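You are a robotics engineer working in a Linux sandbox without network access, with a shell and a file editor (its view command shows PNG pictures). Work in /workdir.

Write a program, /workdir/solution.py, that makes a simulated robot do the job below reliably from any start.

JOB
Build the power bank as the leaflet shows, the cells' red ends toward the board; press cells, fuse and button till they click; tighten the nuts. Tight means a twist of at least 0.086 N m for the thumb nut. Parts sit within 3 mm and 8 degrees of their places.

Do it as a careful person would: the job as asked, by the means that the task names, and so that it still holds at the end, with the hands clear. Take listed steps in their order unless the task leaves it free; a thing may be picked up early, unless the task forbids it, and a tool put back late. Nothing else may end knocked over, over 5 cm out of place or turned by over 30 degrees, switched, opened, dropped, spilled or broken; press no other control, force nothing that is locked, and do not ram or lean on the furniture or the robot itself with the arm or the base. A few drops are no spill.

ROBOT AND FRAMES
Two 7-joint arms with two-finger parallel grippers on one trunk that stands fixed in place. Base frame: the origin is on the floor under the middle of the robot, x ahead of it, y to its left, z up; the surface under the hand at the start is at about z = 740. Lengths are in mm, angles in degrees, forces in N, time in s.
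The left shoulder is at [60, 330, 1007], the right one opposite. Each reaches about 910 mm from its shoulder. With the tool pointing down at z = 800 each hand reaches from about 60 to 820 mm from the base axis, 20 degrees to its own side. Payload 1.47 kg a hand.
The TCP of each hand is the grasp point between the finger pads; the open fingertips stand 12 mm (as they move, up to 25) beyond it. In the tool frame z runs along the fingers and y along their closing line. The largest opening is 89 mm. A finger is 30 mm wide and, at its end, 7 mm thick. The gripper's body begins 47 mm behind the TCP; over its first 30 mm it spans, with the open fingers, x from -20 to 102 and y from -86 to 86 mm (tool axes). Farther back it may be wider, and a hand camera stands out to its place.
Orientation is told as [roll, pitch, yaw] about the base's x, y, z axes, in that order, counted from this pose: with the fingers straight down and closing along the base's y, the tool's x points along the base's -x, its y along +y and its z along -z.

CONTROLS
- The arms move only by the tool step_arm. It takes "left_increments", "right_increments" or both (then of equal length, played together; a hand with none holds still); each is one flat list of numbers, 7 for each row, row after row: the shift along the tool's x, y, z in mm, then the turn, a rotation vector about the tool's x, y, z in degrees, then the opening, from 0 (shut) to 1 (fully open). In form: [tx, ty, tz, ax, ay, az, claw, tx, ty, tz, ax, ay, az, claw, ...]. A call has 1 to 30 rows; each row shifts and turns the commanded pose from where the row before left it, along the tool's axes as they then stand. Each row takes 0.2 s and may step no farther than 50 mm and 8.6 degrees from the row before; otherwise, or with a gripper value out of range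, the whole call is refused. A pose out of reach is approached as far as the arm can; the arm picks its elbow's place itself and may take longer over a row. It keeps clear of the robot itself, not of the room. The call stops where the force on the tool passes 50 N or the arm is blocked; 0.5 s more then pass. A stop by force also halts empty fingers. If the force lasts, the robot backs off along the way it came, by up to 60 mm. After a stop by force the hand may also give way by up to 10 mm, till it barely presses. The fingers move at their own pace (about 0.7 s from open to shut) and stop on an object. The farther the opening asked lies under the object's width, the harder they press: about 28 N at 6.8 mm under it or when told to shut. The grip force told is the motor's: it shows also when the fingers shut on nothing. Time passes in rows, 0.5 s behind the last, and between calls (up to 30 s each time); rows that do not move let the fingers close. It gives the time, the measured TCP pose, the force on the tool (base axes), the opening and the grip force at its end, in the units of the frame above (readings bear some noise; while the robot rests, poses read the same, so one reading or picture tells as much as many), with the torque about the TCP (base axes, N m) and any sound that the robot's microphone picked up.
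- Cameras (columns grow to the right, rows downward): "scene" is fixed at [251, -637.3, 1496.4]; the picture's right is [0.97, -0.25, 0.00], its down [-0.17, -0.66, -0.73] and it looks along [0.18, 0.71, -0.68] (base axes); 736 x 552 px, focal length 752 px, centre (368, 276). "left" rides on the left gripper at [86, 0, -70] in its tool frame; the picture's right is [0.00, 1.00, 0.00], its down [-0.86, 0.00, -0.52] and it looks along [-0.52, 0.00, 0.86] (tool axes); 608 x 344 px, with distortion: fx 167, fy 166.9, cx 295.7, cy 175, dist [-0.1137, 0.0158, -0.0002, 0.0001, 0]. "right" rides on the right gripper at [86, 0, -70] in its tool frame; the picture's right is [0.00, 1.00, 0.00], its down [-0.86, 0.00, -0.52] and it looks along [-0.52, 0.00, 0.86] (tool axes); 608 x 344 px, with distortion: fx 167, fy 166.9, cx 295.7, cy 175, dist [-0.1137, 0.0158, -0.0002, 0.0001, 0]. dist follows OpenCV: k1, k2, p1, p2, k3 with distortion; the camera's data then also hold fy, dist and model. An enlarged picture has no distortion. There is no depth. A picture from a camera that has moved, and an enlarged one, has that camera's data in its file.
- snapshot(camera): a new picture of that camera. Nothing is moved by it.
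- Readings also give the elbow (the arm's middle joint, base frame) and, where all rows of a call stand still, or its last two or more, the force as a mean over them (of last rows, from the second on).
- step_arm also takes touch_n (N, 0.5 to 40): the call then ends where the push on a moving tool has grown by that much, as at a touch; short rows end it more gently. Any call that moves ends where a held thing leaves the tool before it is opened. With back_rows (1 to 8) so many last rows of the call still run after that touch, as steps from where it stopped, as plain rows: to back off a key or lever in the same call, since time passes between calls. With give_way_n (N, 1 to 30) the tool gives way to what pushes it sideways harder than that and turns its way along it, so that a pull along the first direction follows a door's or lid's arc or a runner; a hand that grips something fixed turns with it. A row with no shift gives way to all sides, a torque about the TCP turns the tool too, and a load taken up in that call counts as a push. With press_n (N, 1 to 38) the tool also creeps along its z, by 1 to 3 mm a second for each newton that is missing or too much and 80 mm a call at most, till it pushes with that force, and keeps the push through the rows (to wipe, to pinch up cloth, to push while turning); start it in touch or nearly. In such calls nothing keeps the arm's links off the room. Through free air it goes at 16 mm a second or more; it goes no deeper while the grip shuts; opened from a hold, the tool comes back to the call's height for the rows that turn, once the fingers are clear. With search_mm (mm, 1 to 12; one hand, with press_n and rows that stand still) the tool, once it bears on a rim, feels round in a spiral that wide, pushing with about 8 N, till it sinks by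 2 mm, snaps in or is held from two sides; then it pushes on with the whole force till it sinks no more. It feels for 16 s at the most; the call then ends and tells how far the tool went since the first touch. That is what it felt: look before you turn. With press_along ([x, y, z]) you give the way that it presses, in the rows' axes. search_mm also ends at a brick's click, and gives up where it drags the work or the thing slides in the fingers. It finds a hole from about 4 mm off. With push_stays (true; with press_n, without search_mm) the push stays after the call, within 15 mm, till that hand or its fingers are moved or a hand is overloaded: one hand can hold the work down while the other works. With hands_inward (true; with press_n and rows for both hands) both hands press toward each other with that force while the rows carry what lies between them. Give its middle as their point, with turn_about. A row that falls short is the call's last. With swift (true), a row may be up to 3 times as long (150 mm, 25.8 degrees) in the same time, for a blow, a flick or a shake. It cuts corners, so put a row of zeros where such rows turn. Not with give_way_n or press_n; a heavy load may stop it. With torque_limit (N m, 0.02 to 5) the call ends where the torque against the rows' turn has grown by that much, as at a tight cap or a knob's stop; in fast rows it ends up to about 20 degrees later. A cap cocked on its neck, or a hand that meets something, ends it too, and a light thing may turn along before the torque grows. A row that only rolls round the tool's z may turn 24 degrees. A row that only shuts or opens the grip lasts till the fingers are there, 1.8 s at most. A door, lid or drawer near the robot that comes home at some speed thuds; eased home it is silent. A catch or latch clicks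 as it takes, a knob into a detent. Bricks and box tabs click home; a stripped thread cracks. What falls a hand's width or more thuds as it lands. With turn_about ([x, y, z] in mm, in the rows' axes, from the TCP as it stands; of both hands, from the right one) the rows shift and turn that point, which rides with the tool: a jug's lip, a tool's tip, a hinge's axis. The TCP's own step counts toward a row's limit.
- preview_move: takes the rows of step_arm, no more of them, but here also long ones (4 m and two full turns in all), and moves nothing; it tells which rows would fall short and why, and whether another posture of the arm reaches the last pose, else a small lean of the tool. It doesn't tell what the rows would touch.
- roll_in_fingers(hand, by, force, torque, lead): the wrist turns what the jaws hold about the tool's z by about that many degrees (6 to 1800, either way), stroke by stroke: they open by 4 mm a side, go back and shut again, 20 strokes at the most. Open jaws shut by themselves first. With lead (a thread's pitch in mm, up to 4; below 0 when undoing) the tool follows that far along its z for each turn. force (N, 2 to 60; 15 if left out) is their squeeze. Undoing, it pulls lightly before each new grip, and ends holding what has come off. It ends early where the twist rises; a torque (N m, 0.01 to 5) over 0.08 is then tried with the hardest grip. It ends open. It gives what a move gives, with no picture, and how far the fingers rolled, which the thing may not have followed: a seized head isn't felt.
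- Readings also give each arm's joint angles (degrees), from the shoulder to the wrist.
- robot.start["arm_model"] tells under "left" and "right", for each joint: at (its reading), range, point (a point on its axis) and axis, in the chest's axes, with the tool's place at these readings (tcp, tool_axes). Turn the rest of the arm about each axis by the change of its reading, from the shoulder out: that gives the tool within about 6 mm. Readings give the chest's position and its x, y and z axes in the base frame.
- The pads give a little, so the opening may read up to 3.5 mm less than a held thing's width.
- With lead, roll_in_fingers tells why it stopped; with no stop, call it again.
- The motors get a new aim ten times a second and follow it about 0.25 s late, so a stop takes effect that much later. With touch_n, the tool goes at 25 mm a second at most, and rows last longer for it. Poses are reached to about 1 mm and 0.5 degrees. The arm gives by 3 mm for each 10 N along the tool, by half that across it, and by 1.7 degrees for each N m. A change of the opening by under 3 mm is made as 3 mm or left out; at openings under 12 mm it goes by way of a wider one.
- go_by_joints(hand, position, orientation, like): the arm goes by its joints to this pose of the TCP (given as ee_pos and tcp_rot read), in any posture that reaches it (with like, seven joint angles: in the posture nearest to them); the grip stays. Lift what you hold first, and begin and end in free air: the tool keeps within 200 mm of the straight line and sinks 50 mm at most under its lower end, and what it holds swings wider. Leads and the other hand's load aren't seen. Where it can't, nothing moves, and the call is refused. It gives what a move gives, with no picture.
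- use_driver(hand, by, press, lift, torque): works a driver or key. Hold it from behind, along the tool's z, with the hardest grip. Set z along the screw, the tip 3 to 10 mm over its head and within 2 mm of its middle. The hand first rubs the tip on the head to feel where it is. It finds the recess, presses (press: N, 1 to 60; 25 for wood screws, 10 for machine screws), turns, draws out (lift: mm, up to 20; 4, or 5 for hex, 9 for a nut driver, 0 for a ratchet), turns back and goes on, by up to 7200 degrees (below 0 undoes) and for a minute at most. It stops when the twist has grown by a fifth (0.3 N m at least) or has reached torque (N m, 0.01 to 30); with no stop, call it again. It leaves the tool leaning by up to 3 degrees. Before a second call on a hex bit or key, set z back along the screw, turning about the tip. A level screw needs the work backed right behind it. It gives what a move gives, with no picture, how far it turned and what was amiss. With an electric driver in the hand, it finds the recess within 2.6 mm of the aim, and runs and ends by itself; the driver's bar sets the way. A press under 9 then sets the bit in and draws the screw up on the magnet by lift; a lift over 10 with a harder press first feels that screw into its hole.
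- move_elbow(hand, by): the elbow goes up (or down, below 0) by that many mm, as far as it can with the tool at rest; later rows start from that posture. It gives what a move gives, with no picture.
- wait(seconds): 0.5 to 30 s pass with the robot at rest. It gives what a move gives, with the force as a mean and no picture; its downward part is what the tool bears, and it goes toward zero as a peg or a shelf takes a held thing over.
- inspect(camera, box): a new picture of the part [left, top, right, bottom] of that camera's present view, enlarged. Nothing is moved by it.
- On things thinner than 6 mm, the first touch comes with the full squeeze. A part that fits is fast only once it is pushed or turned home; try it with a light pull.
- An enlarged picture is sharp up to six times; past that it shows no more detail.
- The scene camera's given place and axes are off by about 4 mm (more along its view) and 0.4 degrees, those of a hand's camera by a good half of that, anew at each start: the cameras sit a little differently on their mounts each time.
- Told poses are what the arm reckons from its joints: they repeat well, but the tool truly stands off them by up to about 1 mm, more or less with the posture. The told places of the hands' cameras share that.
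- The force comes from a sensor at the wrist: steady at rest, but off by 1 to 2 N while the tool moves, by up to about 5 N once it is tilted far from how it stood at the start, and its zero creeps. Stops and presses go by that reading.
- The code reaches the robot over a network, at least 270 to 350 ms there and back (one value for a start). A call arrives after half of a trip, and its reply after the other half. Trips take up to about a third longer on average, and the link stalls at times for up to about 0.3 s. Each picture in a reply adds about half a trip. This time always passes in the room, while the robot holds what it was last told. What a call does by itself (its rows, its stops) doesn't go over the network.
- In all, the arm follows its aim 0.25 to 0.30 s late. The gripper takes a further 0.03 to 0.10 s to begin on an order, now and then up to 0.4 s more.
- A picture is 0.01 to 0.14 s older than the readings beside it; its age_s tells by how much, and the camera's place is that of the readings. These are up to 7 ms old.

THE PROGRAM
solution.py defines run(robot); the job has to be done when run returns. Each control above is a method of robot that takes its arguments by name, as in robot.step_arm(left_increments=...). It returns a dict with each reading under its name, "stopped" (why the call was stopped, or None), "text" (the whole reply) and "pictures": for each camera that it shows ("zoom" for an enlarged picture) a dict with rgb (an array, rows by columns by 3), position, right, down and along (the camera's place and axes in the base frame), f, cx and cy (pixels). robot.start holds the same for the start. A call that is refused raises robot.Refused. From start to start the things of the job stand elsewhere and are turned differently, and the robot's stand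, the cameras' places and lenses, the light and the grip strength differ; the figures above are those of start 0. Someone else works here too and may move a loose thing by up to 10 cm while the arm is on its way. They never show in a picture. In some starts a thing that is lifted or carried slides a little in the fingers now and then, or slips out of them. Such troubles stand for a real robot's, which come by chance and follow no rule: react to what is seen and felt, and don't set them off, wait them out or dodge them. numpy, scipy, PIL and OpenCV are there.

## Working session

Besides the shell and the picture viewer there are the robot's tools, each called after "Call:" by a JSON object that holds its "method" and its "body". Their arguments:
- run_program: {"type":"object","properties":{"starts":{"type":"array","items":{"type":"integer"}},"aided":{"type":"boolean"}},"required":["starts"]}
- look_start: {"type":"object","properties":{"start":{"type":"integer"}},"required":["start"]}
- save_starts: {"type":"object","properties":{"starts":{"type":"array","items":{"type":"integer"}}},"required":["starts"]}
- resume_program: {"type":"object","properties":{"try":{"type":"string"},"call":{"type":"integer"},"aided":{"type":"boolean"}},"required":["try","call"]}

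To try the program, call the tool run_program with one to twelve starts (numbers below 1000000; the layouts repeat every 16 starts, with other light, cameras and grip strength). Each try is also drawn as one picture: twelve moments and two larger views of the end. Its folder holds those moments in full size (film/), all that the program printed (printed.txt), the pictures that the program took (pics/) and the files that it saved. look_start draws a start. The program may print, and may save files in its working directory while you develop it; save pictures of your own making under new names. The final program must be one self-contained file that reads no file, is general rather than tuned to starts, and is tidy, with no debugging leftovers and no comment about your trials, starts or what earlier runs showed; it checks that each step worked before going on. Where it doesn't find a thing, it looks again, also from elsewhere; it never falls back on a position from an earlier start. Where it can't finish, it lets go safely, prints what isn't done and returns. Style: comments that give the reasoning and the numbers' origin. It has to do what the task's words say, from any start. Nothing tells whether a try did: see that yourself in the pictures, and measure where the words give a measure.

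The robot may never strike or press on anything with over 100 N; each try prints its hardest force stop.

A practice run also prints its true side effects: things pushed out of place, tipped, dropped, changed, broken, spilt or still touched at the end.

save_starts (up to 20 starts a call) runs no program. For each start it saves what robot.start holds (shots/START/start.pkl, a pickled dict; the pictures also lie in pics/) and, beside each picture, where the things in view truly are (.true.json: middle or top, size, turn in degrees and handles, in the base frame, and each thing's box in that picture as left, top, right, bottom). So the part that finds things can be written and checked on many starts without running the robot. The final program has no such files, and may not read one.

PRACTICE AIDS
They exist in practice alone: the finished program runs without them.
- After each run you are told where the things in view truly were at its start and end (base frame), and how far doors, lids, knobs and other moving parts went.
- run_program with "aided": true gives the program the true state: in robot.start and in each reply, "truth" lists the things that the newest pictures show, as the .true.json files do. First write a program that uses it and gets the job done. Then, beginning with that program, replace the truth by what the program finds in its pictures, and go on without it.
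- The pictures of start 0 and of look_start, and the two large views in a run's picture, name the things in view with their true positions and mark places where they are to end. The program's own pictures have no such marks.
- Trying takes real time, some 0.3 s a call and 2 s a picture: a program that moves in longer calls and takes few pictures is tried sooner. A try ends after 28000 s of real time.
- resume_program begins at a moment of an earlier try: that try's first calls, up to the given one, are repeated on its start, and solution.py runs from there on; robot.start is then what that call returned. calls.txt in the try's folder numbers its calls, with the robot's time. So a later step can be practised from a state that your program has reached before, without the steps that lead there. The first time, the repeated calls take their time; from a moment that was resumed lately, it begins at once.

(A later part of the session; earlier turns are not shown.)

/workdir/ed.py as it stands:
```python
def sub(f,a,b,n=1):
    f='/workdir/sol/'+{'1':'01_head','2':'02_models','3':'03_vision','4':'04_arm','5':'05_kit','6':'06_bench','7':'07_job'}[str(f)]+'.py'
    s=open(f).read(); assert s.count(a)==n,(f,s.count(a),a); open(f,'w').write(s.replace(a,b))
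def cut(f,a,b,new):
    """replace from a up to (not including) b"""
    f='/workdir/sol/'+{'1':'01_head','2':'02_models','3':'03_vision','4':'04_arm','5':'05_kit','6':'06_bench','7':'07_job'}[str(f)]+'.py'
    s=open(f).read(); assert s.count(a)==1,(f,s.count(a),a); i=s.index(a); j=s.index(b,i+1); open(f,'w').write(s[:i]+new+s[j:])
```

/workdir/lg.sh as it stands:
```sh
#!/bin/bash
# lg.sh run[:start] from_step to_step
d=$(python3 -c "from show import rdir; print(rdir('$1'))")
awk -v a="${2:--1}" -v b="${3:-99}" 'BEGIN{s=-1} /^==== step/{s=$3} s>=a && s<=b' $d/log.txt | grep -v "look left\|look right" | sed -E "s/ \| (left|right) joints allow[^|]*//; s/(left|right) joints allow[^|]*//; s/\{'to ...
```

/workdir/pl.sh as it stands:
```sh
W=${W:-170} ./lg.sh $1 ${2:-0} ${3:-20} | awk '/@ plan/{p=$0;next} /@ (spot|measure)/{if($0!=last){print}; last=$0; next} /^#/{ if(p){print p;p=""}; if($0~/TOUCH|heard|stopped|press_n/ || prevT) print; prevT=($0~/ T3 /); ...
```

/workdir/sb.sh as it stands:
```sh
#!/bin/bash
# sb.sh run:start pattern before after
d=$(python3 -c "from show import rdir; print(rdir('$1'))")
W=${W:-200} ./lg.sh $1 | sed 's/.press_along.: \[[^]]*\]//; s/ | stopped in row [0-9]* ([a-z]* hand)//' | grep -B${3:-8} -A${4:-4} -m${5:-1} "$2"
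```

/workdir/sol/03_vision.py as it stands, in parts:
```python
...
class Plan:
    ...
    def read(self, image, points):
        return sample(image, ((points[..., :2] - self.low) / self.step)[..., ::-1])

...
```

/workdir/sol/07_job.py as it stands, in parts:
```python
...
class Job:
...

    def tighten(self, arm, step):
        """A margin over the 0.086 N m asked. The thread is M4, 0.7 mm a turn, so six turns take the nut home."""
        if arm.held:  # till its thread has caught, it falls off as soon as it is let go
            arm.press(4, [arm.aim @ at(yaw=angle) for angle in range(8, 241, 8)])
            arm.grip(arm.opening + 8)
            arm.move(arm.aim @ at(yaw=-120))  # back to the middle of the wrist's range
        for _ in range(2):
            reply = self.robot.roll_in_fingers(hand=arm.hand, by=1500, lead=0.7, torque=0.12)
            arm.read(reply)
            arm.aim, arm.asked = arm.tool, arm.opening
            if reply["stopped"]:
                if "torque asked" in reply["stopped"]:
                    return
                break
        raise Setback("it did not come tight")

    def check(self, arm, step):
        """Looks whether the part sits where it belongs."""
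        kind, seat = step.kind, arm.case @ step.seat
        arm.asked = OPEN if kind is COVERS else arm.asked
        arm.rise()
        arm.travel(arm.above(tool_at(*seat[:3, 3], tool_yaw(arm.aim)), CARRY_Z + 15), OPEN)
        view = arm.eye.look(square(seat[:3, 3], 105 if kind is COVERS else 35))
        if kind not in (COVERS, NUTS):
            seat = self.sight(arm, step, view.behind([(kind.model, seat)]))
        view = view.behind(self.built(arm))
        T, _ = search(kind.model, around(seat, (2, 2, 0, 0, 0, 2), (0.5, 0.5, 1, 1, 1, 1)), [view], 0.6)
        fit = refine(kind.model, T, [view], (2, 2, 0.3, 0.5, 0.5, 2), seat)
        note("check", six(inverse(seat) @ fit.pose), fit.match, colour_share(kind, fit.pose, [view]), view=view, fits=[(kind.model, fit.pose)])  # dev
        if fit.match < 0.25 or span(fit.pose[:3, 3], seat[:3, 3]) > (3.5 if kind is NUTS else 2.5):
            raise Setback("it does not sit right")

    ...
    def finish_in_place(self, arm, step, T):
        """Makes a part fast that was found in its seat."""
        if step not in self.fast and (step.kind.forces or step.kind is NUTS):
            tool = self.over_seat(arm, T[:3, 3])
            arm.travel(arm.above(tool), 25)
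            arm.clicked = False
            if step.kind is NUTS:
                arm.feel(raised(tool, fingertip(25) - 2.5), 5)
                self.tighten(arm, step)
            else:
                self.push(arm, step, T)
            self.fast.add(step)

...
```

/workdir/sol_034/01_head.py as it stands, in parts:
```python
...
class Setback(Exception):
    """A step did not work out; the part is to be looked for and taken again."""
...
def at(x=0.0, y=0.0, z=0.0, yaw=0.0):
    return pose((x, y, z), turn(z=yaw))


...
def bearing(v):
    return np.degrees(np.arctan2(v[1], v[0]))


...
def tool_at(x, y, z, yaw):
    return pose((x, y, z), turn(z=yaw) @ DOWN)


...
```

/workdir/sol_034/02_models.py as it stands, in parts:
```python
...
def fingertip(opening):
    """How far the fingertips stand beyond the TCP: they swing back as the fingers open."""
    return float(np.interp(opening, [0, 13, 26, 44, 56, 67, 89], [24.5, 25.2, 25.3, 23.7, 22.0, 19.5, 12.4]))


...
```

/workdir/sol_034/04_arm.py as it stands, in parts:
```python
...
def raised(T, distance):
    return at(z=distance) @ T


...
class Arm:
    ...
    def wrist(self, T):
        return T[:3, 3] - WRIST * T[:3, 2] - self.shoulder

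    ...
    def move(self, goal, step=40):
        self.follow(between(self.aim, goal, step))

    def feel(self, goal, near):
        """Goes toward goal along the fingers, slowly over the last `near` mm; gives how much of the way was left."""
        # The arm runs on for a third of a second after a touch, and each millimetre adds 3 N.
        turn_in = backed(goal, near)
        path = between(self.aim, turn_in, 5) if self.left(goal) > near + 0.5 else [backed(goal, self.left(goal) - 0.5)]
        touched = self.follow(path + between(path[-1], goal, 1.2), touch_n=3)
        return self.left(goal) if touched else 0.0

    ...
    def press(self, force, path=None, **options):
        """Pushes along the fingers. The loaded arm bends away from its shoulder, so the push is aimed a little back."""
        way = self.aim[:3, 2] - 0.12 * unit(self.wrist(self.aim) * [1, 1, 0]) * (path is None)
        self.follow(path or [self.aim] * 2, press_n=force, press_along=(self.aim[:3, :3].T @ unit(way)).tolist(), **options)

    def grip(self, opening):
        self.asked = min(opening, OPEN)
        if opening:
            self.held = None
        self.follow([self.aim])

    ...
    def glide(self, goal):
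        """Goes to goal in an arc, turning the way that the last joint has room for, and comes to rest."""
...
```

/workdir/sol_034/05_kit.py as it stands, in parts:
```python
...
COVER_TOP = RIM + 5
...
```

```bash
cd /workdir && for s in 48 55 56; do echo == $s; W=520 ./sb.sh 34:$s "did not come tight" 3 0 2; done; grep -h "roll_in_fingers" runs/034_start50/log.txt | cut -c1-600 | head -2
```

```text
== 48
#497 t1043.4 l 15  [388.6 -47.5 810.9] [0.0 -0.2 135.4] F [0.1 0.1 0.2] w 23.2 J3 41 J7 21 
#498 t1104.5 l roll_in_fingers {'by': 1500 'lead': 0.7 'torque': 0.12} [388.2 -48.5 808.7] [0.1 -1.0 -65.1] F [-0.2 0.1 0.1] w 24.8 J3 61 J7 -167 fingers rolled: 1100.0 | strokes: 7
#499 t1164.2 l roll_in_fingers {'by': 1500 'lead': 0.7 'torque': 0.12} [387.7 -48.1 807.0] [0.4 -0.7 -65.1] F [0.0 0.1 0.3] w 24.0 J3 58 J7 -169 fingers rolled: 720.0 | strokes: 7
  @ SETBACK it did not come tight 
--
#532 t1287.3 l 16  [423.2 159.3 809.5] [-0.2 -0.2 149.6] F [0.1 0.3 0.4] w 23.2 J3 30 J7 -2 
#533 t1348.1 l roll_in_fingers {'by': 1500 'lead': 0.7 'torque': 0.12} [426.1 158.9 807.3] [-0.4 -0.2 -0.6] F [-0.1 0.4 0.0] w 24.4 J3 24 J7 -154 fingers rolled: 1050.0 | strokes: 7
#534 t1409.6 l roll_in_fingers {'by': 1500 'lead': 0.7 'torque': 0.12} [427.7 158.0 807.3] [0.0 0.1 -1.3] F [-0.4 0.5 0.3] w 24.0 J3 22 J7 -154 fingers rolled: 550.0 | strokes: 8
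  @ SETBACK it did not come tight 
== 55
#417 t970.1 r 15  [576.6 110.1 811.2] [-0.2 -0.1 -134.7] F [-0.7 1.0 0.7] w 23.2 J3 -9 J7 -9 
#418 t1039.3 r roll_in_fingers {'by': 1500 'lead': 0.7 'torque': 0.12} [577.2 109.3 807.2] [0.1 0.0 79.1] F [-0.4 0.6 0.3] w 24.8 J3 -18 J7 134 fingers rolled: 1046.0 | strokes: 8
#419 t1103.4 r roll_in_fingers {'by': 1500 'lead': 0.7 'torque': 0.12} [576.3 109.3 807.1] [0.1 0.0 44.7] F [-0.5 1.2 0.4] w 24.8 J3 -22 J7 166 fingers rolled: 760.0 | strokes: 8
  @ SETBACK it did not come tight 
--
#469 t1345.2 r 15  [537.5 110.1 810.7] [-0.1 0.2 -135.0] F [-0.6 1.4 0.1] w 23.6 J3 -12 J7 -8 
#470 t1406.0 r roll_in_fingers {'by': 1500 'lead': 0.7 'torque': 0.12} [538.3 111.0 807.3] [0.5 0.4 44.1] F [-0.1 1.2 0.2] w 24.8 J3 -25 J7 167 fingers rolled: 1080.0 | strokes: 7
#471 t1466.7 r roll_in_fingers {'by': 1500 'lead': 0.7 'torque': 0.12} [538.6 110.4 807.6] [-0.2 0.0 -79.4] F [-0.7 1.3 0.5] w 24.8 J3 21 J7 -48 fingers rolled: 543.0 | strokes: 7
  @ SETBACK it did not come tight 
== 56
#429 t1057.4 r 16  [476.7 59.6 810.0] [0.3 -0.1 -135.0] F [-0.3 0.1 -0.1] w 23.2 J3 11 J7 3 
#430 t1118.0 r roll_in_fingers {'by': 1500 'lead': 0.7 'torque': 0.12} [477.6 57.7 806.9] [0.3 0.5 34.6] F [0.1 -0.2 0.0] w 24.8 J3 -26 J7 176 fingers rolled: 1090.0 | strokes: 7
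#431 t1157.3 r roll_in_fingers {'by': 1500 'lead': 0.7 'torque': 0.12} [476.9 58.9 806.9] [-0.2 0.4 6.5] F [0.0 -0.5 0.3] w 14.8 J3 -96 J7 176 fingers rolled: 240.0 | strokes: 7 | stopped: the arm has no room for the strokes
  @ SETBACK it did not come tight 
#394 t883.8 r roll_in_fingers {'by': 1500, 'lead': 0.7, 'torque': 0.12} [488.9, -99.8, 811.3] [1.2, -0.2, 8.5] F [0.1, 0.0, 0.1] w 24.4 J3 -55 J7 175 fingers rolled: 1100.0 | strokes: 7
#395 t948.5 r roll_in_fingers {'by': 1500, 'lead': 0.7, 'torque': 0.12} [488.6, -100.2, 810.3] [-0.5, -1.0, 126.8] F [0.0, 0.1, 0.2] w 24.0 J3 -26 J7 71 fingers rolled: 812.0 | strokes: 7 | stopped: the twist at the wrist rose to the torque asked for
```

```bash
cd /workdir && W=220 ./lg.sh 34:48 14 14 | sed 's/.press_along.: \[[^]]*\]//' | tail -32; grep -h -B1 "roll_in_fingers" runs/034_start{49,52,53,61}/log.txt | sed "s/{'by[^}]*}//; s/\(left\|right\) joints.*//; s/stopped: the twist.*/TIGHT/" | cut -c1-150 | head -60
```

```text
  @ plan left seat 0.09 24.8 [219.04 -18.32 767.85] 119.12 
#520 t1238.2 l 1  [218.7 -18.6 819.5] [-0.3 0.0 119.3] F [0.0 0.4 0.4] w 24.4 J3 35 J7 4 
#521 t1241.9 l 14 T3 [219.1 -18.4 767.7] [-0.3 0.0 119.2] F [0.3 0.6 -0.1] w 24.4 J3 33 J7 14 
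#522 t1243.2 l 1  [219.3 -18.8 767.9] [-0.1 0.0 119.3] F [0.6 0.7 2.7] w 14.8 J3 33 J7 13 
#523 t1245.0 l 4  [218.9 -18.6 827.7] [-0.1 0.0 119.3] F [-0.1 0.1 0.3] w 14.8 J3 36 J7 3 
#524 t1249.9 l 20  [344.1 160.0 839.0] [-0.2 0.0 -90.1] F [-0.4 0.3 -0.1] w 14.8 J3 32 J7 110 
#525 t1251.9 l 4  [428.4 160.8 839.1] [-0.2 0.1 -89.7] F [-0.2 0.2 0.0] w 14.8 J3 32 J7 115 
  @ in hand [ -0.25   0.    22.71   0.   179.97  -0.  ] [ -0.05  -0.05  22.22   0.   179.91   0.02] 0.87 [d161]
  @ sight [427.26 160.97 739.95  -0.09   0.25 -89.7 ] 0.74 [0.08 0.12 0.1 ] [d162]
#527 t1253.6 l 1  [427.2 160.0 835.1] [-0.2 0.0 -89.7] F [0.2 0.2 -0.2] w 14.8 J3 32 J7 115 
#528 t1256.8 l 16 T3 [427.0 160.0 815.6] [0.0 0.4 -90.2] F [0.1 -0.6 -0.5] w 14.8 J3 31 J7 118 | stopped in row 12 (left hand): TOUCH
  @ lowered 5.79 [-0.63  0.12 -5.79] 
#529 t1274.6 l 2 {'press_n': 6  'search_mm': 2} [426.6 159.8 813.0] [0.7 0.1 -90.3] F [4.2 1.4 3.7] w 14.8 J3 30 J7 118 | the left tool went since
#530 t1281.5 l 30 {'press_n': 4 } [426.5 159.5 812.6] [-0.3 -0.6 29.9] F [3.4 1.6 4.2] w 14.8 J3 38 J7 -122 
#531 t1283.2 l 1  [426.5 159.5 812.6] [-0.4 -0.5 29.9] F [0.1 0.5 0.3] w 23.2 J3 39 J7 -122 
#532 t1287.3 l 16  [423.2 159.3 809.5] [-0.2 -0.2 149.6] F [0.1 0.3 0.4] w 23.2 J3 30 J7 -2 
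#533 t1348.1 l roll_in_fingers {'by': 1500 'lead': 0.7 'torque': 0.12} [426.1 158.9 807.3] [-0.4 -0.2 -0.6] F [-0.1 0.4 0.0] w 24.4 J3 24 J7 -154 fingers rolled: 1050.0 | strokes: 7
#534 t1409.6 l roll_in_fingers {'by': 1500 'lead': 0.7 'torque': 0.12} [427.7 158.0 807.3] [0.0 0.1 -1.3] F [-0.4 0.5 0.3] w 24.0 J3 22 J7 -154 fingers rolled: 550.0 | strokes: 8
  @ SETBACK it did not come tight 
#535 t1410.7 l 1  [427.4 158.2 824.3] [0.0 0.0 -1.3] F [-0.3 0.4 -0.1] w 24.0 J3 23 J7 -155 
#536 t1416.2 l 22  [343.4 182.3 854.5] [0.2 0.2 165.1] F [-0.3 0.3 0.0] w 88.8 J3 36 J7 -2 
#538 t1418.4 l 4  [351.1 93.0 855.2] [0.0 0.0 165.1] F [-0.1 0.4 0.3] w 88.8 J3 47 J7 15 
  @ collar 0.99 
  @ collar 0.99 
  @ collar 0.99 
  @ collar 0.99 
  @ spot thumb nut [427.61 159.13 788.31   0.01  -0.     1.25] 0.84 [d163]
  @ spot thumb nut [427.61 159.13 788.31   0.01  -0.     1.25] 0.84 [d164]
  @ found in seat 14 
#540 t1436.5 l 11  [427.4 159.0 824.3] [0.3 0.1 89.9] F [-0.5 0.3 0.2] w 24.8 J3 34 J7 -64 
#541 t1438.8 l 7 T3 [427.3 159.2 810.6] [0.3 0.1 90.0] F [-0.4 0.4 0.2] w 24.8 J3 34 J7 -62 
#542 t1465.2 l roll_in_fingers {'by': 1500 'lead': 0.7 'torque': 0.12} [427.2 159.3 809.8] [0.0 0.1 69.0] F [-0.4 0.2 0.1] w 24.0 J3 29 J7 -83 fingers rolled: 231.0 | strokes: 4 | stopped: the twist at the wrist rose to 
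#445 t938.8 r 15  [538.3, -198.9, 811.2] [0.3, -0.1, -164.8] F [0.0, -0.1, 0.3] w 23.1 J3 5 J7 2 
#446 t999.9 r roll_in_fingers  [537.8, -199.2, 809.5] [0.4, 0.3, 4.7] F [0.0, 0.1, 0.2] w 24.8 J3 -38 J7 175 fingers rolled: 1090.0 | strokes: 7
#447 t1065.9 r roll_in_fingers  [538.6, -199.1, 808.1] [0.2, -0.8, 106.5] F [0.2, 0.0, 0.2] w 24.1 J3 -16 J7 82 fingers rolled: 837.0 | strokes: 7 | T
--
#468 t1115.5 r 16  [578.7, 8.8, 810.9] [0.4, 0.1, -149.9] F [0.4, 0.1, 0.3] w 23.1 J3 2 J7 4 
#469 t1177.1 r roll_in_fingers  [576.6, 9.8, 808.2] [0.2, 0.0, 29.9] F [0.4, -0.1, 0.3] w 24.5 J3 -25 J7 171 fingers rolled: 1080.0 | strokes: 7
#470 t1253.0 r roll_in_fingers  [577.1, 8.5, 807.6] [-0.4, -0.7, 173.4] F [0.4, -0.1, 0.3] w 24.1 J3 3 J7 40 fingers rolled: 785.0 | strokes: 9 | TIGH
--
#491 t1299.5 r 15  [576.5, -198.3, 812.2] [0.2, 0.1, -164.7] F [0.5, -0.2, 0.4] w 23.1 J3 0 J7 -1 
#492 t1360.3 r roll_in_fingers  [578.0, -198.1, 810.1] [-0.6, 0.0, 5.3] F [0.4, 0.0, 0.3] w 24.8 J3 -33 J7 175 fingers rolled: 1090.0 | strokes: 7
#493 t1426.4 r roll_in_fingers  [576.9, -196.9, 808.1] [-0.1, 1.3, 104.8] F [0.3, 0.0, 0.5] w 24.1 J3 -13 J7 86 fingers rolled: 837.0 | strokes: 7 | T
--
#533 t1533.2 r 15  [538.7, 10.3, 811.9] [-0.3, 0.3, -149.8] F [0.3, 0.0, 0.4] w 23.1 J3 -2 J7 4 
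#534 t1592.8 r roll_in_fingers  [538.3, 8.9, 810.8] [0.0, -0.9, 29.7] F [0.4, 0.1, 0.6] w 24.5 J3 -25 J7 174 fingers rolled: 1080.0 | strokes: 7
#535 t1658.1 r roll_in_fingers  [537.7, 8.7, 809.3] [-0.6, -0.3, 124.5] F [0.3, 0.0, 0.5] w 24.1 J3 -5 J7 88 fingers rolled: 863.0 | strokes: 7 | TIGH
--
#447 t914.1 l 16  [389.3, -148.8, 812.2] [-0.1, -0.3, 120.2] F [0.5, -0.7, 0.5] w 24.0 J3 22 J7 6 
#448 t974.5 l roll_in_fingers  [388.9, -148.0, 809.1] [0.1, -0.9, -60.1] F [0.3, -0.6, 0.2] w 24.0 J3 51 J7 -160 fingers rolled: 1080.0 | strokes: 7
#449 t1039.4 l roll_in_fingers  [388.8, -147.6, 808.4] [-0.7, -0.7, 9.5] F [0.4, -0.4, 0.0] w 24.0 J3 38 J7 -96 fingers rolled: 864.0 | strokes: 7 | T
--
#470 t1087.9 l 15  [427.7, 59.6, 811.6] [-0.4, -0.1, 149.8] F [0.3, -0.5, 0.2] w 23.1 J3 18 J7 12 
#471 t1149.8 l roll_in_fingers  [427.6, 59.7, 809.5] [0.6, 0.2, -50.6] F [0.2, -0.8, 0.3] w 24.0 J3 53 J7 -175 fingers rolled: 1100.0 | strokes: 7
#472 t1214.9 l roll_in_fingers  [426.4, 59.1, 807.6] [0.0, -1.2, 63.5] F [0.1, -0.9, 0.1] w 24.0 J3 32 J7 -69 fingers rolled: 838.0 | strokes: 7 | TIG
--
#494 t1269.7 r 15  [427.8, -148.5, 813.7] [-0.2, 0.1, -149.5] F [-0.5, 0.7, 0.7] w 23.1 J3 20 J7 -3 
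#495 t1329.5 r roll_in_fingers  [427.6, -149.4, 813.6] [-0.1, -0.7, 49.7] F [-0.6, 0.4, 0.5] w 24.9 J3 8 J7 157 fingers rolled: 1060.0 | strokes: 7
#496 t1395.9 r roll_in_fingers  [427.6, -148.9, 811.4] [-0.9, 0.4, 130.1] F [-0.4, 0.5, 0.0] w 24.0 J3 10 J7 77 fingers rolled: 864.0 | strokes: 7 | T
--
#517 t1443.1 r 15  [388.5, 59.8, 812.7] [0.1, -0.2, -135.0] F [-1.2, 1.1, 0.1] w 23.1 J3 17 J7 11 
#518 t1504.6 r roll_in_fingers  [389.1, 58.2, 811.6] [0.7, 0.2, 34.2] F [-0.9, 0.5, 0.4] w 24.9 J3 -46 J7 175 fingers rolled: 1090.0 | strokes: 7
#519 t1569.7 r roll_in_fingers  [390.1, 58.1, 810.6] [0.4, -0.4, 139.4] F [-1.1, 0.6, 0.4] w 24.0 J3 -17 J7 83 fingers rolled: 838.0 | strokes: 7 | TI
--
#385 t812.5 l 15  [388.9, -48.3, 813.2] [0.2, 0.1, 135.3] F [-0.1, -0.1, -0.5] w 23.0 J3 29 J7 15 
#386 t873.7 l roll_in_fingers  [388.8, -48.4, 811.0] [0.0, -0.3, -65.4] F [-0.7, 0.0, -0.2] w 24.2 J3 58 J7 -170 fingers rolled: 1100.0 | strokes: 7
#387 t938.4 l roll_in_fingers  [387.2, -49.0, 810.2] [0.2, 0.4, 41.9] F [-0.4, 0.0, -0.5] w 24.2 J3 37 J7 -75 fingers rolled: 837.0 | strokes: 7 | TIG
--
#408 t989.6 l 15  [426.8, 159.7, 812.3] [-0.2, 0.1, 150.0] F [-0.7, -0.1, -0.4] w 23.0 J3 17 J7 -4 
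#409 t1050.1 l roll_in_fingers  [426.9, 159.6, 809.8] [-0.7, 0.0, -0.5] F [-0.6, -0.1, -0.3] w 25.0 J3 20 J7 -155 fingers rolled: 1050.0 | strokes: 7
#410 t1116.7 l roll_in_fingers  [427.0, 159.2, 807.3] [-0.1, 0.7, 71.6] F [-0.7, -0.1, 0.1] w 24.2 J3 17 J7 -83 fingers rolled: 863.0 | strokes: 7 | T
--
#460 t1237.9 r 16  [427.3, -48.6, 813.9] [0.3, 0.0, -135.0] F [-0.5, 0.1, 0.5] w 24.2 J3 -15 J7 -11 
#461 t1300.0 r roll_in_fingers  [427.6, -49.6, 811.5] [0.3, 0.3, 24.4] F [-0.2, 0.3, 0.5] w 24.2 J3 -51 J7 175 fingers rolled: 1100.0 | strokes: 7
#462 t1365.3 r roll_in_fingers  [427.3, -49.4, 810.2] [0.8, -0.2, 112.1] F [-0.4, 0.1, 0.4] w 24.2 J3 -23 J7 98 fingers rolled: 862.0 | strokes: 7 | T
--
#506 t1475.9 l 16  [388.3, 159.3, 813.8] [0.2, 0.0, 149.9] F [0.1, -0.1, 0.3] w 23.0 J3 15 J7 -4 
#507 t1536.7 l roll_in_fingers  [387.8, 158.9, 812.1] [0.1, -0.3, -0.8] F [0.0, -0.1, 0.4] w 25.0 J3 10 J7 -153 fingers rolled: 1050.0 | strokes: 7
#508 t1601.5 l roll_in_fingers  [388.7, 159.2, 810.6] [-0.5, 0.3, 61.6] F [-0.1, 0.0, 0.5] w 24.2 J3 11 J7 -92 fingers rolled: 849.0 | strokes: 7 | TI
--
#460 t959.0 r 15  [537.1, -147.6, 812.3] [0.0, 0.0, -165.0] F [-0.4, 0.6, -0.8] w 23.1 J3 3 J7 7 
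#461 t1019.5 r roll_in_fingers  [537.4, -148.8, 810.9] [0.2, -0.3, 4.0] F [-0.7, 0.8, -1.0] w 24.8 J3 -48 J7 175 fingers rolled: 1090.0 | strokes: 7
#462 t1083.7 r roll_in_fingers  [538.0, -149.2, 809.8] [0.2, 0.1, 99.2] F [-0.8, 1.2, -1.1] w 24.1 J3 -24 J7 92 fingers rolled: 837.0 | strokes: 7 | T
--
#483 t1132.6 r 16  [576.6, 59.4, 810.6] [-0.2, 0.0, -149.7] F [-0.5, 1.2, -1.3] w 23.1 J3 -16 J7 -1 
#484 t1193.0 r roll_in_fingers  [576.8, 60.1, 807.6] [0.2, -0.4, 40.5] F [-0.7, 1.1, -1.3] w 24.1 J3 -26 J7 164 fingers rolled: 1070.0 | strokes: 7
#485 t1268.5 r roll_in_fingers  [577.0, 59.6, 807.7] [-0.4, 0.2, 159.7] F [-0.4, 1.2, -0.5] w 23.1 J3 -0 J7 57 fingers rolled: 812.0 | strokes: 9 | TI
--
#506 t1313.8 r 16  [577.1, -148.1, 811.7] [-0.1, 0.0, -164.8] F [-0.2, 1.4, -0.6] w 23.1 J3 2 J7 5 
#507 t1374.3 r roll_in_fingers  [577.5, -148.1, 809.1] [0.6, 0.0, 4.4] F [-0.6, 1.1, -0.9] w 24.1 J3 -41 J7 175 fingers rolled: 1090.0 | strokes: 7
#508 t1439.1 r roll_in_fingers  [577.6, -149.3, 807.6] [0.1, -0.8, 102.9] F [-0.2, 1.2, -0.8] w 24.1 J3 -18 J7 87 fingers rolled: 838.0 | strokes: 7 |
--
```

```bash
cd /workdir && cat > e4.py <<'EOF'
from ed import *
cut(7,'    def tighten(self, arm, step):','    def check(self, arm, step):','''    def tighten(self, arm):
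        """To a margin over the 0.086 N m asked. The thread is M4, 0.7 mm a turn, so six turns take the nut home."""
        if arm.held:  # till its thread has caught, it falls off as soon as it is let go
            arm.press(4, [arm.aim @ at(yaw=angle) for angle in range(8, 241, 8)])
            arm.grip(arm.opening + 8)
        stud = arm.tool[:2, 3]
        for height in (7.5, 5.5, 5, 5):  # of the fingertips over the cover; they follow the nut down by 2 mm a call
            start = tool_at(*stud, arm.case[2, 3] + COVER_TOP + height + fingertip(16), bearing(arm.wrist(arm.aim)) + 180)
            arm.glide(start)  # the middle of the wrist's range
            arm.move(start)
            reply = self.robot.roll_in_fingers(hand=arm.hand, by=1500, lead=0.7, torque=0.12)
            arm.read(reply)
            arm.aim, arm.asked = arm.tool, arm.opening
            if "torque asked" in (reply["stopped"] or ""):
                return
            if arm.opening < 20:
                arm.grip(25)
        raise Setback("it did not come tight")

''')
sub(7,'''                self.tighten(arm, step)
            else:''','''                self.tighten(arm)
            else:''')
sub(7,'''            self.tighten(arm, step)
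        else:''','''            self.tighten(arm)
        else:''')
sub(7,'arm.feel(raised(tool, fingertip(25) - 2.5), 5)','arm.feel(raised(tool, fingertip(25) - 1), 5)')
EOF
python3 e4.py; sed -n '/^def fingertip/,$p' sol/02_models.py; ./sb.sh 34:52 "did not close" 8 6; echo; ./sb.sh 34:55 "met something" 7 8; echo; ./sb.sh 34:56 "fell short" 7 5; echo; ./sb.sh 34:59 "did not close" 12 22
```

```text
def fingertip(opening):
    """How far the fingertips stand beyond the TCP: they swing back as the fingers open."""
    return float(np.interp(opening, [0, 13, 26, 44, 56, 67, 89], [24.5, 25.2, 25.3, 23.7, 22.0, 19.5, 12.4]))


def fingers(opening):
    """The fingers in the tool's frame, a little oversize, as things that hide others."""
    tip, inner = fingertip(opening), opening / 2
    prisms = []
    for side in (-1, 1):
        prisms += [box((-16, 16), (side * inner, side * (inner + 9)), (tip - 20, tip + 0.5)),
                   box((-17, 17), (side * inner, side * (inner + 16)), (tip - 45, tip - 17)),
                   box((-17, 17), (side * inner, side * (inner + 40)), (-60, tip - 38))]
    return Model(prisms, 100)


  @ plan left seat 0.15 12.5 [278.43 -44.66 788.19] 179.95 
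#79 t173.3 l 9  [277.6 -44.1 824.7] [0.1 0.0 -179.9] F [-0.1 -0.4 0.1] w 12.3 J3 42 J7 66 
  @ measure [278.51 -44.76 755.21   0.04   0.01  -0.03] [278.51 -44.77 755.21   0.04   0.02  -0.01] 0.96 0.76 [d017]
  @ plan left seat 0.15 12.5 [278.52 -44.79 788.38] 179.99 
#81 t175.6 l 1  [277.6 -44.5 820.3] [0.2 -0.1 -179.9] F [-0.2 -0.1 -0.1] w 12.3 J3 41 J7 67 
#82 t178.4 l 10 T3 [278.7 -44.5 789.3] [-0.3 0.2 -180.0] F [-0.1 -0.3 -0.1] w 12.3 J3 40 J7 73 
#83 t179.9 l 1  [279.2 -45.3 791.1] [-0.2 0.3 -180.0] F [0.0 -0.3 3.7] w 0.0 J3 41 J7 73 
#84 t181.2 l 1  [278.2 -45.0 788.9] [-0.2 0.3 -180.0] F [-0.1 -0.3 0.1] w 12.0 J3 40 J7 73 
  @ SETBACK the fingers did not close on it as they should 
#85 t182.4 l 2  [278.3 -44.1 824.0] [-0.2 0.3 -180.0] F [0.0 -0.5 0.0] w 12.0 J3 44 J7 68 
#86 t185.2 l 9  [235.0 29.9 854.5] [0.0 0.3 119.9] F [0.3 -0.5 -0.2] w 88.8 J3 38 J7 -12 
#88 t187.3 l 4  [278.5 -44.7 854.5] [0.1 0.0 120.0] F [0.1 -0.3 0.1] w 88.8 J3 43 J7 2 
  @ spot contact plate [278.32 -45.53 754.85  -0.01  -0.03  -0.03] 0.84 [d018]
  @ spot contact plate [278.32 -45.53 754.85  -0.01  -0.03  -0.03] 0.84 [d019]
  @ plan left seat 6.15 12.5 [278.3  -45.53 788.01] 179.97 [d020]

  @ spot cell [480.78 102.37 748.02  -0.03  -0.03 -96.95] 0.64 [d039]
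  @ plan left seat 0.89 27.3 [480.06  96.43 771.86] 83.05 
#153 t309.8 l 10  [480.5 96.8 824.3] [0.2 0.0 83.0] F [0.1 0.7 0.4] w 27.3 J3 2 J7 -68 
  @ measure [480.71 102.35 748.03  -0.    -0.   -96.81] [480.7  102.34 748.04   0.    -0.   -96.8 ] 0.76 0.71 [d040]
  @ plan left seat 0.93 27.3 [479.99  96.38 771.89] 83.2 
#155 t312.1 l 1  [480.7 96.7 820.0] [0.2 0.0 83.0] F [-0.1 0.7 0.7] w 27.3 J3 2 J7 -68 
#156 t315.4 l 13 T3 [480.9 96.7 775.3] [0.2 0.1 83.0] F [-0.1 0.8 0.8] w 27.3 J3 -0 J7 -68: TOUCH
  @ SETBACK the fingers met something on the way down 
#157 t316.7 l 2  [479.7 97.1 824.3] [-0.2 0.2 83.5] F [-0.1 0.7 0.2] w 27.3 J3 0 J7 -68 
#158 t319.7 l 10  [406.9 145.2 854.8] [-0.2 -0.1 150.1] F [-0.1 0.7 0.5] w 88.7 J3 -2 J7 -1 
#160 t321.8 l 4  [480.6 102.7 854.6] [-0.2 -0.2 150.0] F [-0.2 0.9 0.3] w 88.7 J3 -2 J7 -2 
  @ spot cell [480.82 102.32 748.02   0.     0.   -96.69] 0.68 [d041]
  @ spot cell [480.82 102.32 748.02   0.     0.   -96.69] 0.68 [d042]
  @ plan left seat 1.03 23.9 [480.82 102.32 771.86] 83.31 
#162 t327.1 l 10  [480.8 102.4 824.5] [0.0 -0.2 83.3] F [-0.1 0.7 0.7] w 23.6 J3 5 J7 -67 
  @ measure [480.88 102.26 747.89   0.11   0.09 -96.81] [480.9  102.24 747.9    0.1    0.09 -96.83] 0.74 0.72 [d043]

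  @ measure [661.86 -24.91 741.61  61.73  79.77  79.9 ] [661.82 -24.93 741.62  61.73  79.75  79.9 ] 0.78 0.69 [d075]
  @ plan left turn 0.74 28.0 [646.29 -28.96 765.04] 14.52 
#271 t571.2 l 1  [645.2 -29.4 821.4] [0.1 -0.1 14.5] F [0.2 -0.3 0.8] w 27.6 J3 -9 J7 -137 
#272 t575.0 l 15 T3 [645.7 -29.0 765.2] [0.1 0.0 14.5] F [0.1 0.2 0.6] w 27.6 J3 -8 J7 -137 
#273 t576.3 l 1  [645.7 -29.0 765.4] [0.1 0.0 14.5] F [0.2 0.2 0.7] w 18.8 J3 -8 J7 -137 
#274 t578.1 l 4  [645.9 -29.3 825.9] [0.1 0.0 14.5] F [-0.3 0.2 -0.6] w 18.8 J3 -8 J7 -137 
#275 t582.9 l 30  [588.3 0.6 852.9] [0.2 -21.4 136.1] F [0.3 0.1 0.8] w 18.8 J3 -24 J7 -15 left hand out of reach approached as far as the arm can: row 19 (row 19: the arm is stretched; short by 1.0 m
  @ SETBACK the left arm fell short 
  @ set down [660.    40.   742.1   89.91   4.82   4.82] 
#276 t588.3 l 22  [658.2 56.8 827.5] [0.2 0.1 -83.6] F [0.1 0.1 0.0] w 18.8 J3 -47 J7 101 
#277 t593.6 l 21 T3 [658.2 56.4 765.4] [0.1 0.0 -83.6] F [-0.3 0.4 0.6] w 18.8 J3 -44 J7 100: TOUCH
#278 t595.0 l 1  [658.2 56.4 765.4] [0.2 0.0 -83.6] F [-0.3 0.0 0.6] w 26.8 J3 -44 J7 100 
#279 t596.5 l 3  [658.1 56.4 823.8] [0.2 0.0 -83.6] F [-0.2 0.1 0.2] w 26.8 J3 -46 J7 102 

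  @ collar 1.0 
  @ spot thumb nut [355.13  60.47 745.29  -0.01   0.02  -0.91] 0.74 [d115]
  @ spot thumb nut [355.13  60.47 745.29  -0.01   0.02  -0.91] 0.74 [d116]
  @ plan right seat 0.03 24.8 [355.14  60.48 768.01] -105.91 
#426 t1189.8 r 3  [356.3 60.5 824.4] [-0.1 0.1 -105.9] F [0.1 0.4 -0.4] w 24.9 J3 12 J7 -18 
  @ collar 0.99 
  @ measure [354.91  60.51 745.43  -0.09   0.04  -1.71] [354.88  60.52 745.45  -0.1    0.04  -1.7 ] 0.85 0.97 [d117]
  @ plan right seat 0.03 24.8 [354.89  60.56 768.17] -106.7 
#428 t1193.0 r 1  [355.4 60.0 820.6] [-0.1 0.1 -106.4] F [-0.4 0.2 -0.3] w 24.9 J3 12 J7 -17 
#429 t1196.8 r 14 T3 [355.6 60.4 768.4] [-0.1 0.0 -106.9] F [0.2 0.5 0.0] w 24.9 J3 11 J7 -15 
#430 t1198.3 r 1  [355.6 60.5 768.5] [0.3 -0.3 -106.9] F [-0.1 0.3 -0.1] w 0.0 J3 11 J7 -14 
#431 t1199.8 r 1  [355.6 60.5 768.5] [0.3 -0.3 -106.9] F [-0.1 0.1 -0.1] w 24.9 J3 11 J7 -14 
  @ SETBACK the fingers did not close on it as they should 
#432 t1201.2 r 3  [355.0 59.9 824.7] [0.3 -0.3 -106.9] F [0.3 0.0 -0.6] w 24.9 J3 12 J7 -16 
#433 t1203.1 r 4  [313.5 -14.3 855.5] [-0.3 0.0 -119.9] F [0.0 0.3 -0.2] w 88.8 J3 12 J7 -10 
#435 t1205.4 r 4  [355.7 60.6 854.9] [-0.3 -0.1 -119.8] F [-0.5 0.1 -0.4] w 88.8 J3 13 J7 -5 
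  @ collar nan 
  @ spot thumb nut [384.77 130.43 745.47  -0.01   0.     0.16] 0.81 [d118]
  @ spot thumb nut [384.77 130.43 745.47  -0.01   0.     0.16] 0.81 [d119]
  @ plan right seat 0.1 24.8 [384.77 130.44 768.19] -164.84 
#437 t1211.7 r 7  [386.5 130.2 825.0] [0.0 0.0 -164.9] F [0.2 0.1 0.1] w 24.9 J3 4 J7 41 
  @ collar 0.99 
  @ measure [384.5  130.73 745.61  -0.01   0.09   3.82] [384.5  130.75 745.62  -0.02   0.1    3.83] 0.86 0.97 [d120]
  @ plan right seat 0.1 24.8 [384.54 130.75 768.35] -161.17 
#439 t1214.4 r 1  [384.6 130.8 821.3] [0.1 0.0 -161.1] F [0.0 0.2 -0.3] w 24.9 J3 5 J7 38 
#440 t1218.1 r 14 T3 [385.0 131.1 767.6] [0.0 0.0 -161.1] F [0.2 0.4 -0.1] w 24.9 J3 5 J7 39 
#441 t1219.7 r 1  [384.9 131.1 767.7] [0.0 0.0 -161.1] F [0.2 0.1 0.1] w 15.7 J3 5 J7 39 
#442 t1221.2 r 3  [384.9 130.0 827.5] [0.1 0.0 -161.2] F [-0.2 0.4 -0.7] w 15.7 J3 5 J7 38 
#443 t1226.1 r 20  [393.6 2.0 839.4] [0.1 0.2 -15.0] F [-0.2 0.2 -0.5] w 15.7 J3 28 J7 -114 
#444 t1227.8 r 4  [477.7 2.3 839.4] [0.3 -0.1 -15.1] F [0.1 0.5 -0.6] w 15.7 J3 22 J7 -119 
  @ in hand [  0.08   0.    22.21  -0.   179.93   0.  ] [ -0.2    0.28  21.83   0.   179.86   0.  ] 0.82 [d121]
  @ sight [476.63   1.83 739.57   0.25  -0.14 -15.1 ] 0.72 [0.12 0.08 0.1 ] [d122]
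#446 t1229.5 r 1  [477.6 1.1 835.6] [0.0 0.3 -15.0] F [0.1 0.3 -0.2] w 15.7 J3 22 J7 -119 
#447 t1233.1 r 16 T3 [476.9 1.7 813.6] [0.0 0.3 -15.1] F [0.2 0.5 0.2] w 15.1 J3 21 J7 -118: TOUCH
  @ lowered 4.72 [ 0.26  0.18 -4.72] 
```

```bash
cd /workdir && W=170 ./pl.sh 34:63 3 6 | grep -v "^#.*heard\|press_n" | head -90
```

```text
==== step 3 cell call 92 t202.4 cpu 38
  @ spot cell [528.64 284.02 749.12   0.02  -0.06  38.86] 0.8 [d022]
  @ spot cell [528.64 284.02 749.12   0.02  -0.06  38.86] 0.8 [d023]
  @ plan left seat 0.16 27.3 [528.62 284.   771.56] -141.14 
  @ measure [528.63 284.07 749.09   0.09  -0.26  38.86] [528.61 284.08 749.09   0.1   -0.28  38.86] 0.86 0.72 [d024]
  @ plan left seat 0.16 27.3 [528.52 284.01 771.53] -141.14 
#102 t227.6 l 1  [527.8 283.5 771.9] [0.0 0.5 -141.1] F [-0.3 1.0 0.8] w 18.4  
  @ in hand [  -0.04    0.     22.67 -180.     -0.     -0.25] [   0.04   -0.07   22.67 -180.     -0.03   -0.2 ] 0.77 [d025]
  @ sight [408.2  105.68 739.44   0.01   0.02  -0.19] 0.72 [0.03 0.07 0.1 ] [d026]
  @ lowered 20.54 [  0.06  -0.21 -20.54] 
#109 t244.2 l 1  [396.9 94.8 802.0] [-0.1 0.3 89.7] F [-0.5 -0.5 2.2] w 23.9  
#113 t251.6 l 16 T3 [396.9 94.7 792.3] [0.2 -0.2 89.7] F [-0.5 0.9 0.6] w 0.0 : TOUCH
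  @ sight [407.53 106.06 739.43   0.01   0.01  -0.32] 0.81 [0.02 0.04 0.05] [d027]
  @ check [ 0.09  0.38  0.32 -0.04  0.11 -0.53] 0.77 0.68 [d028]
==== step 4 cell call 118 t256.9 cpu 44
  @ spot cell [227.98 125.57 749.68  -0.05  -0.05 -88.81] 0.73 [d029]
  @ spot cell [227.98 125.57 749.68  -0.05  -0.05 -88.81] 0.73 [d030]
  @ plan right seat 0.39 27.3 [227.98 125.6  773.52] -88.81 
  @ measure [228.   125.53 749.55   0.4    0.41 -88.8 ] [228.01 125.52 749.53   0.44   0.45 -88.79] 0.85 0.82 [d031]
  @ plan right seat 0.39 27.3 [228.01 125.28 773.37] -88.8 
#129 t289.1 r 13 T3 [228.9 124.7 776.1] [0.0 0.4 -88.6] F [-0.1 0.2 0.9] w 27.6 : TOUCH
  @ SETBACK the fingers met something on the way down 
#130 t290.5 r 2  [228.7 125.0 824.4] [0.0 0.4 -88.6] F [-0.5 0.7 0.5] w 27.6  
  @ spot cell [228.02 125.58 749.67  -0.02  -0.02 -88.75] 0.68 [d032]
  @ spot cell [228.02 125.58 749.67  -0.02  -0.02 -88.75] 0.68 [d033]
  @ plan right seat 0.69 27.3 [228.15 119.59 773.51] -88.75 
  @ measure [227.88 125.51 749.39   0.23   0.23 -88.82] [227.86 125.52 749.39   0.25   0.26 -88.81] 0.85 0.83 [d034]
  @ plan right seat 0.69 27.3 [227.99 119.38 773.2 ] -88.81 
#138 t305.6 r 13 T3 [228.3 118.6 776.0] [0.0 0.3 -88.8] F [-0.5 0.2 0.8] w 27.1 : TOUCH
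  @ SETBACK the fingers met something on the way down 
#139 t306.9 r 2  [227.2 117.9 824.4] [0.0 0.3 -88.8] F [0.1 0.4 0.1] w 27.1  
  @ spot cell [227.88 125.57 749.47   0.03   0.03 -88.82] 0.76 [d035]
  @ spot cell [227.88 125.57 749.47   0.03   0.03 -88.82] 0.76 [d036]
  @ plan right seat 0.69 27.3 [227.76 131.55 773.32] -88.82 
  @ measure [228.13 125.64 749.81   0.41   0.41 -88.77] [228.17 125.63 749.81   0.43   0.44 -88.77] 0.86 0.82 [d037]
  @ plan right seat 0.69 27.3 [228.05 131.4  773.71] -88.78 
#147 t321.4 r 13 T3 [227.7 130.7 776.1] [-0.1 0.6 -88.7] F [-0.2 0.2 0.5] w 27.1 : TOUCH
  @ SETBACK the fingers met something on the way down 
#148 t322.7 r 2  [228.1 130.8 825.3] [0.0 0.7 -88.7] F [0.0 0.4 0.4] w 27.1  
  @ spot cell [227.84 125.42 749.42   0.04   0.04 -88.79] 0.76 [d038]
  @ spot cell [227.84 125.42 749.42   0.04   0.04 -88.79] 0.76 [d039]
  @ plan right seat 0.98 27.3 [228.1  113.4  773.25] -88.79 
  @ measure [227.96 125.43 749.68   0.31   0.32 -88.82] [227.98 125.4  749.68   0.34   0.34 -88.83] 0.84 0.83 [d040]
  @ plan right seat 0.98 27.3 [228.23 113.23 773.42] -88.83 
#156 t337.3 r 13 T3 [228.0 112.8 775.9] [0.0 0.5 -88.7] F [-0.2 0.5 0.5] w 27.6 : TOUCH
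  @ SETBACK the fingers met something on the way down 
#157 t338.6 r 2  [227.3 111.9 825.1] [0.0 0.6 -88.7] F [-0.4 0.4 0.0] w 27.6  
  @ spot cell [227.98 125.41 749.28   0.04   0.05 -88.8 ] 0.75 [d041]
  @ spot cell [227.98 125.41 749.28   0.04   0.05 -88.8 ] 0.75 [d042]
  @ plan right seat 1.0 27.3 [227.73 137.38 773.13] -88.8 
  @ measure [227.99 125.51 749.31   0.16   0.16 -88.79] [227.99 125.58 749.35   0.17   0.18 -88.79] 0.84 0.81 [d043]
  @ plan right seat 1.0 27.3 [227.73 137.49 773.24] -88.79 
#165 t353.8 r 13 T3 [227.5 136.8 775.9] [0.4 0.2 -88.6] F [-0.2 0.4 0.5] w 27.1 : TOUCH
  @ SETBACK the fingers met something on the way down 
#166 t355.1 r 2  [228.0 136.1 824.4] [0.3 0.3 -88.6] F [-0.2 0.4 0.1] w 27.1  
  @ spot cell [227.82 125.43 749.1    0.06   0.06 -88.8 ] 0.75 [d044]
  @ spot cell [227.82 125.43 749.1    0.06   0.06 -88.8 ] 0.75 [d045]
  @ plan right seat 2.79 23.9 [227.83 125.39 772.94] -88.8 [d046]
  @ measure [227.79 125.48 748.94   0.3    0.3  -88.84] [227.79 125.52 748.95   0.32   0.33 -88.83] 0.84 0.83 [d047]
  @ plan right seat 2.79 23.9 [227.79 125.35 772.79] -88.83 [d048]
#174 t369.7 r 13 T3 [228.0 124.9 775.8] [-0.2 0.4 -88.6] F [-0.1 0.1 0.8] w 23.7 : TOUCH
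  @ SETBACK the fingers met something on the way down 
#175 t371.1 r 2  [227.3 124.7 824.6] [-0.2 0.5 -88.6] F [0.0 0.1 0.4] w 23.7  
  @ spot cell [227.99 125.61 749.67   0.     0.   -88.83] 0.74 [d049]
  @ spot cell [227.99 125.61 749.67   0.     0.   -88.83] 0.74 [d050]
  @ plan right seat 3.09 23.9 [228.11 119.61 773.51] -88.83 [d051]
  @ measure [227.9  125.54 749.23   0.29   0.29 -88.83] [227.88 125.55 749.23   0.32   0.32 -88.81] 0.84 0.82 [d052]
  @ plan right seat 3.09 23.9 [228.01 119.38 773.03] -88.81 [d053]
#183 t385.7 r 13 T3 [228.1 117.9 775.7] [-0.1 0.4 -88.9] F [-0.6 0.3 1.1] w 23.7 : TOUCH
  @ SETBACK the fingers met something on the way down 
#184 t387.0 r 2  [227.2 118.0 824.5] [-0.1 0.5 -88.9] F [0.4 0.3 0.3] w 23.7  
  @ spot cell [227.82 125.45 749.5    0.01   0.01 -88.74] 0.71 [d054]
  @ spot cell [227.82 125.45 749.5    0.01   0.01 -88.74] 0.71 [d055]
  @ plan right seat 3.09 23.9 [227.69 131.44 773.35] -88.74 [d056]
  @ measure [227.96 125.54 749.45   0.3    0.31 -88.8 ] [227.97 125.59 749.46   0.32   0.33 -88.79] 0.86 0.82 [d057]
  @ plan right seat 3.09 23.9 [227.85 131.41 773.35] -88.79 [d058]
#194 t409.4 r 13 T3 [228.1 130.8 775.9] [0.0 0.6 -88.4] F [-0.1 0.4 0.7] w 23.9 : TOUCH
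  @ SETBACK the fingers met something on the way down 
#195 t410.9 r 2  [227.7 130.7 825.2] [0.1 0.7 -88.5] F [0.0 0.3 0.5] w 23.9  
  @ spot cell [228.01 125.5  749.35  -0.02  -0.02 -88.71] 0.68 [d059]
  @ spot cell [228.01 125.5  749.35  -0.02  -0.02 -88.71] 0.68 [d060]
  @ plan right seat 3.38 23.9 [228.29 113.51 773.2 ] -88.71 [d061]
  @ measure [228.11 125.6  749.72   0.11   0.11 -88.84] [228.12 125.56 749.71   0.13   0.13 -88.86] 0.81 0.82 [d062]
  @ plan right seat 3.38 23.9 [228.36 113.49 773.52] -88.86 [d063]
#203 t425.2 r 13 T3 [228.1 113.0 775.9] [0.1 0.1 -88.7] F [-0.2 0.1 0.8] w 23.7 : TOUCH
  @ SETBACK the fingers met something on the way down 
#204 t426.4 r 2  [228.3 112.1 824.5] [-0.1 0.2 -89.2] F [0.0 0.7 -0.1] w 23.7  
  @ spot cell [227.81 125.36 748.91   0.05   0.05 -88.78] 0.73 [d064]
  @ spot cell [227.81 125.36 748.91   0.05   0.05 -88.78] 0.73 [d065]
  @ plan right seat 3.4 23.9 [227.55 137.33 772.76] -88.78 [d066]
```

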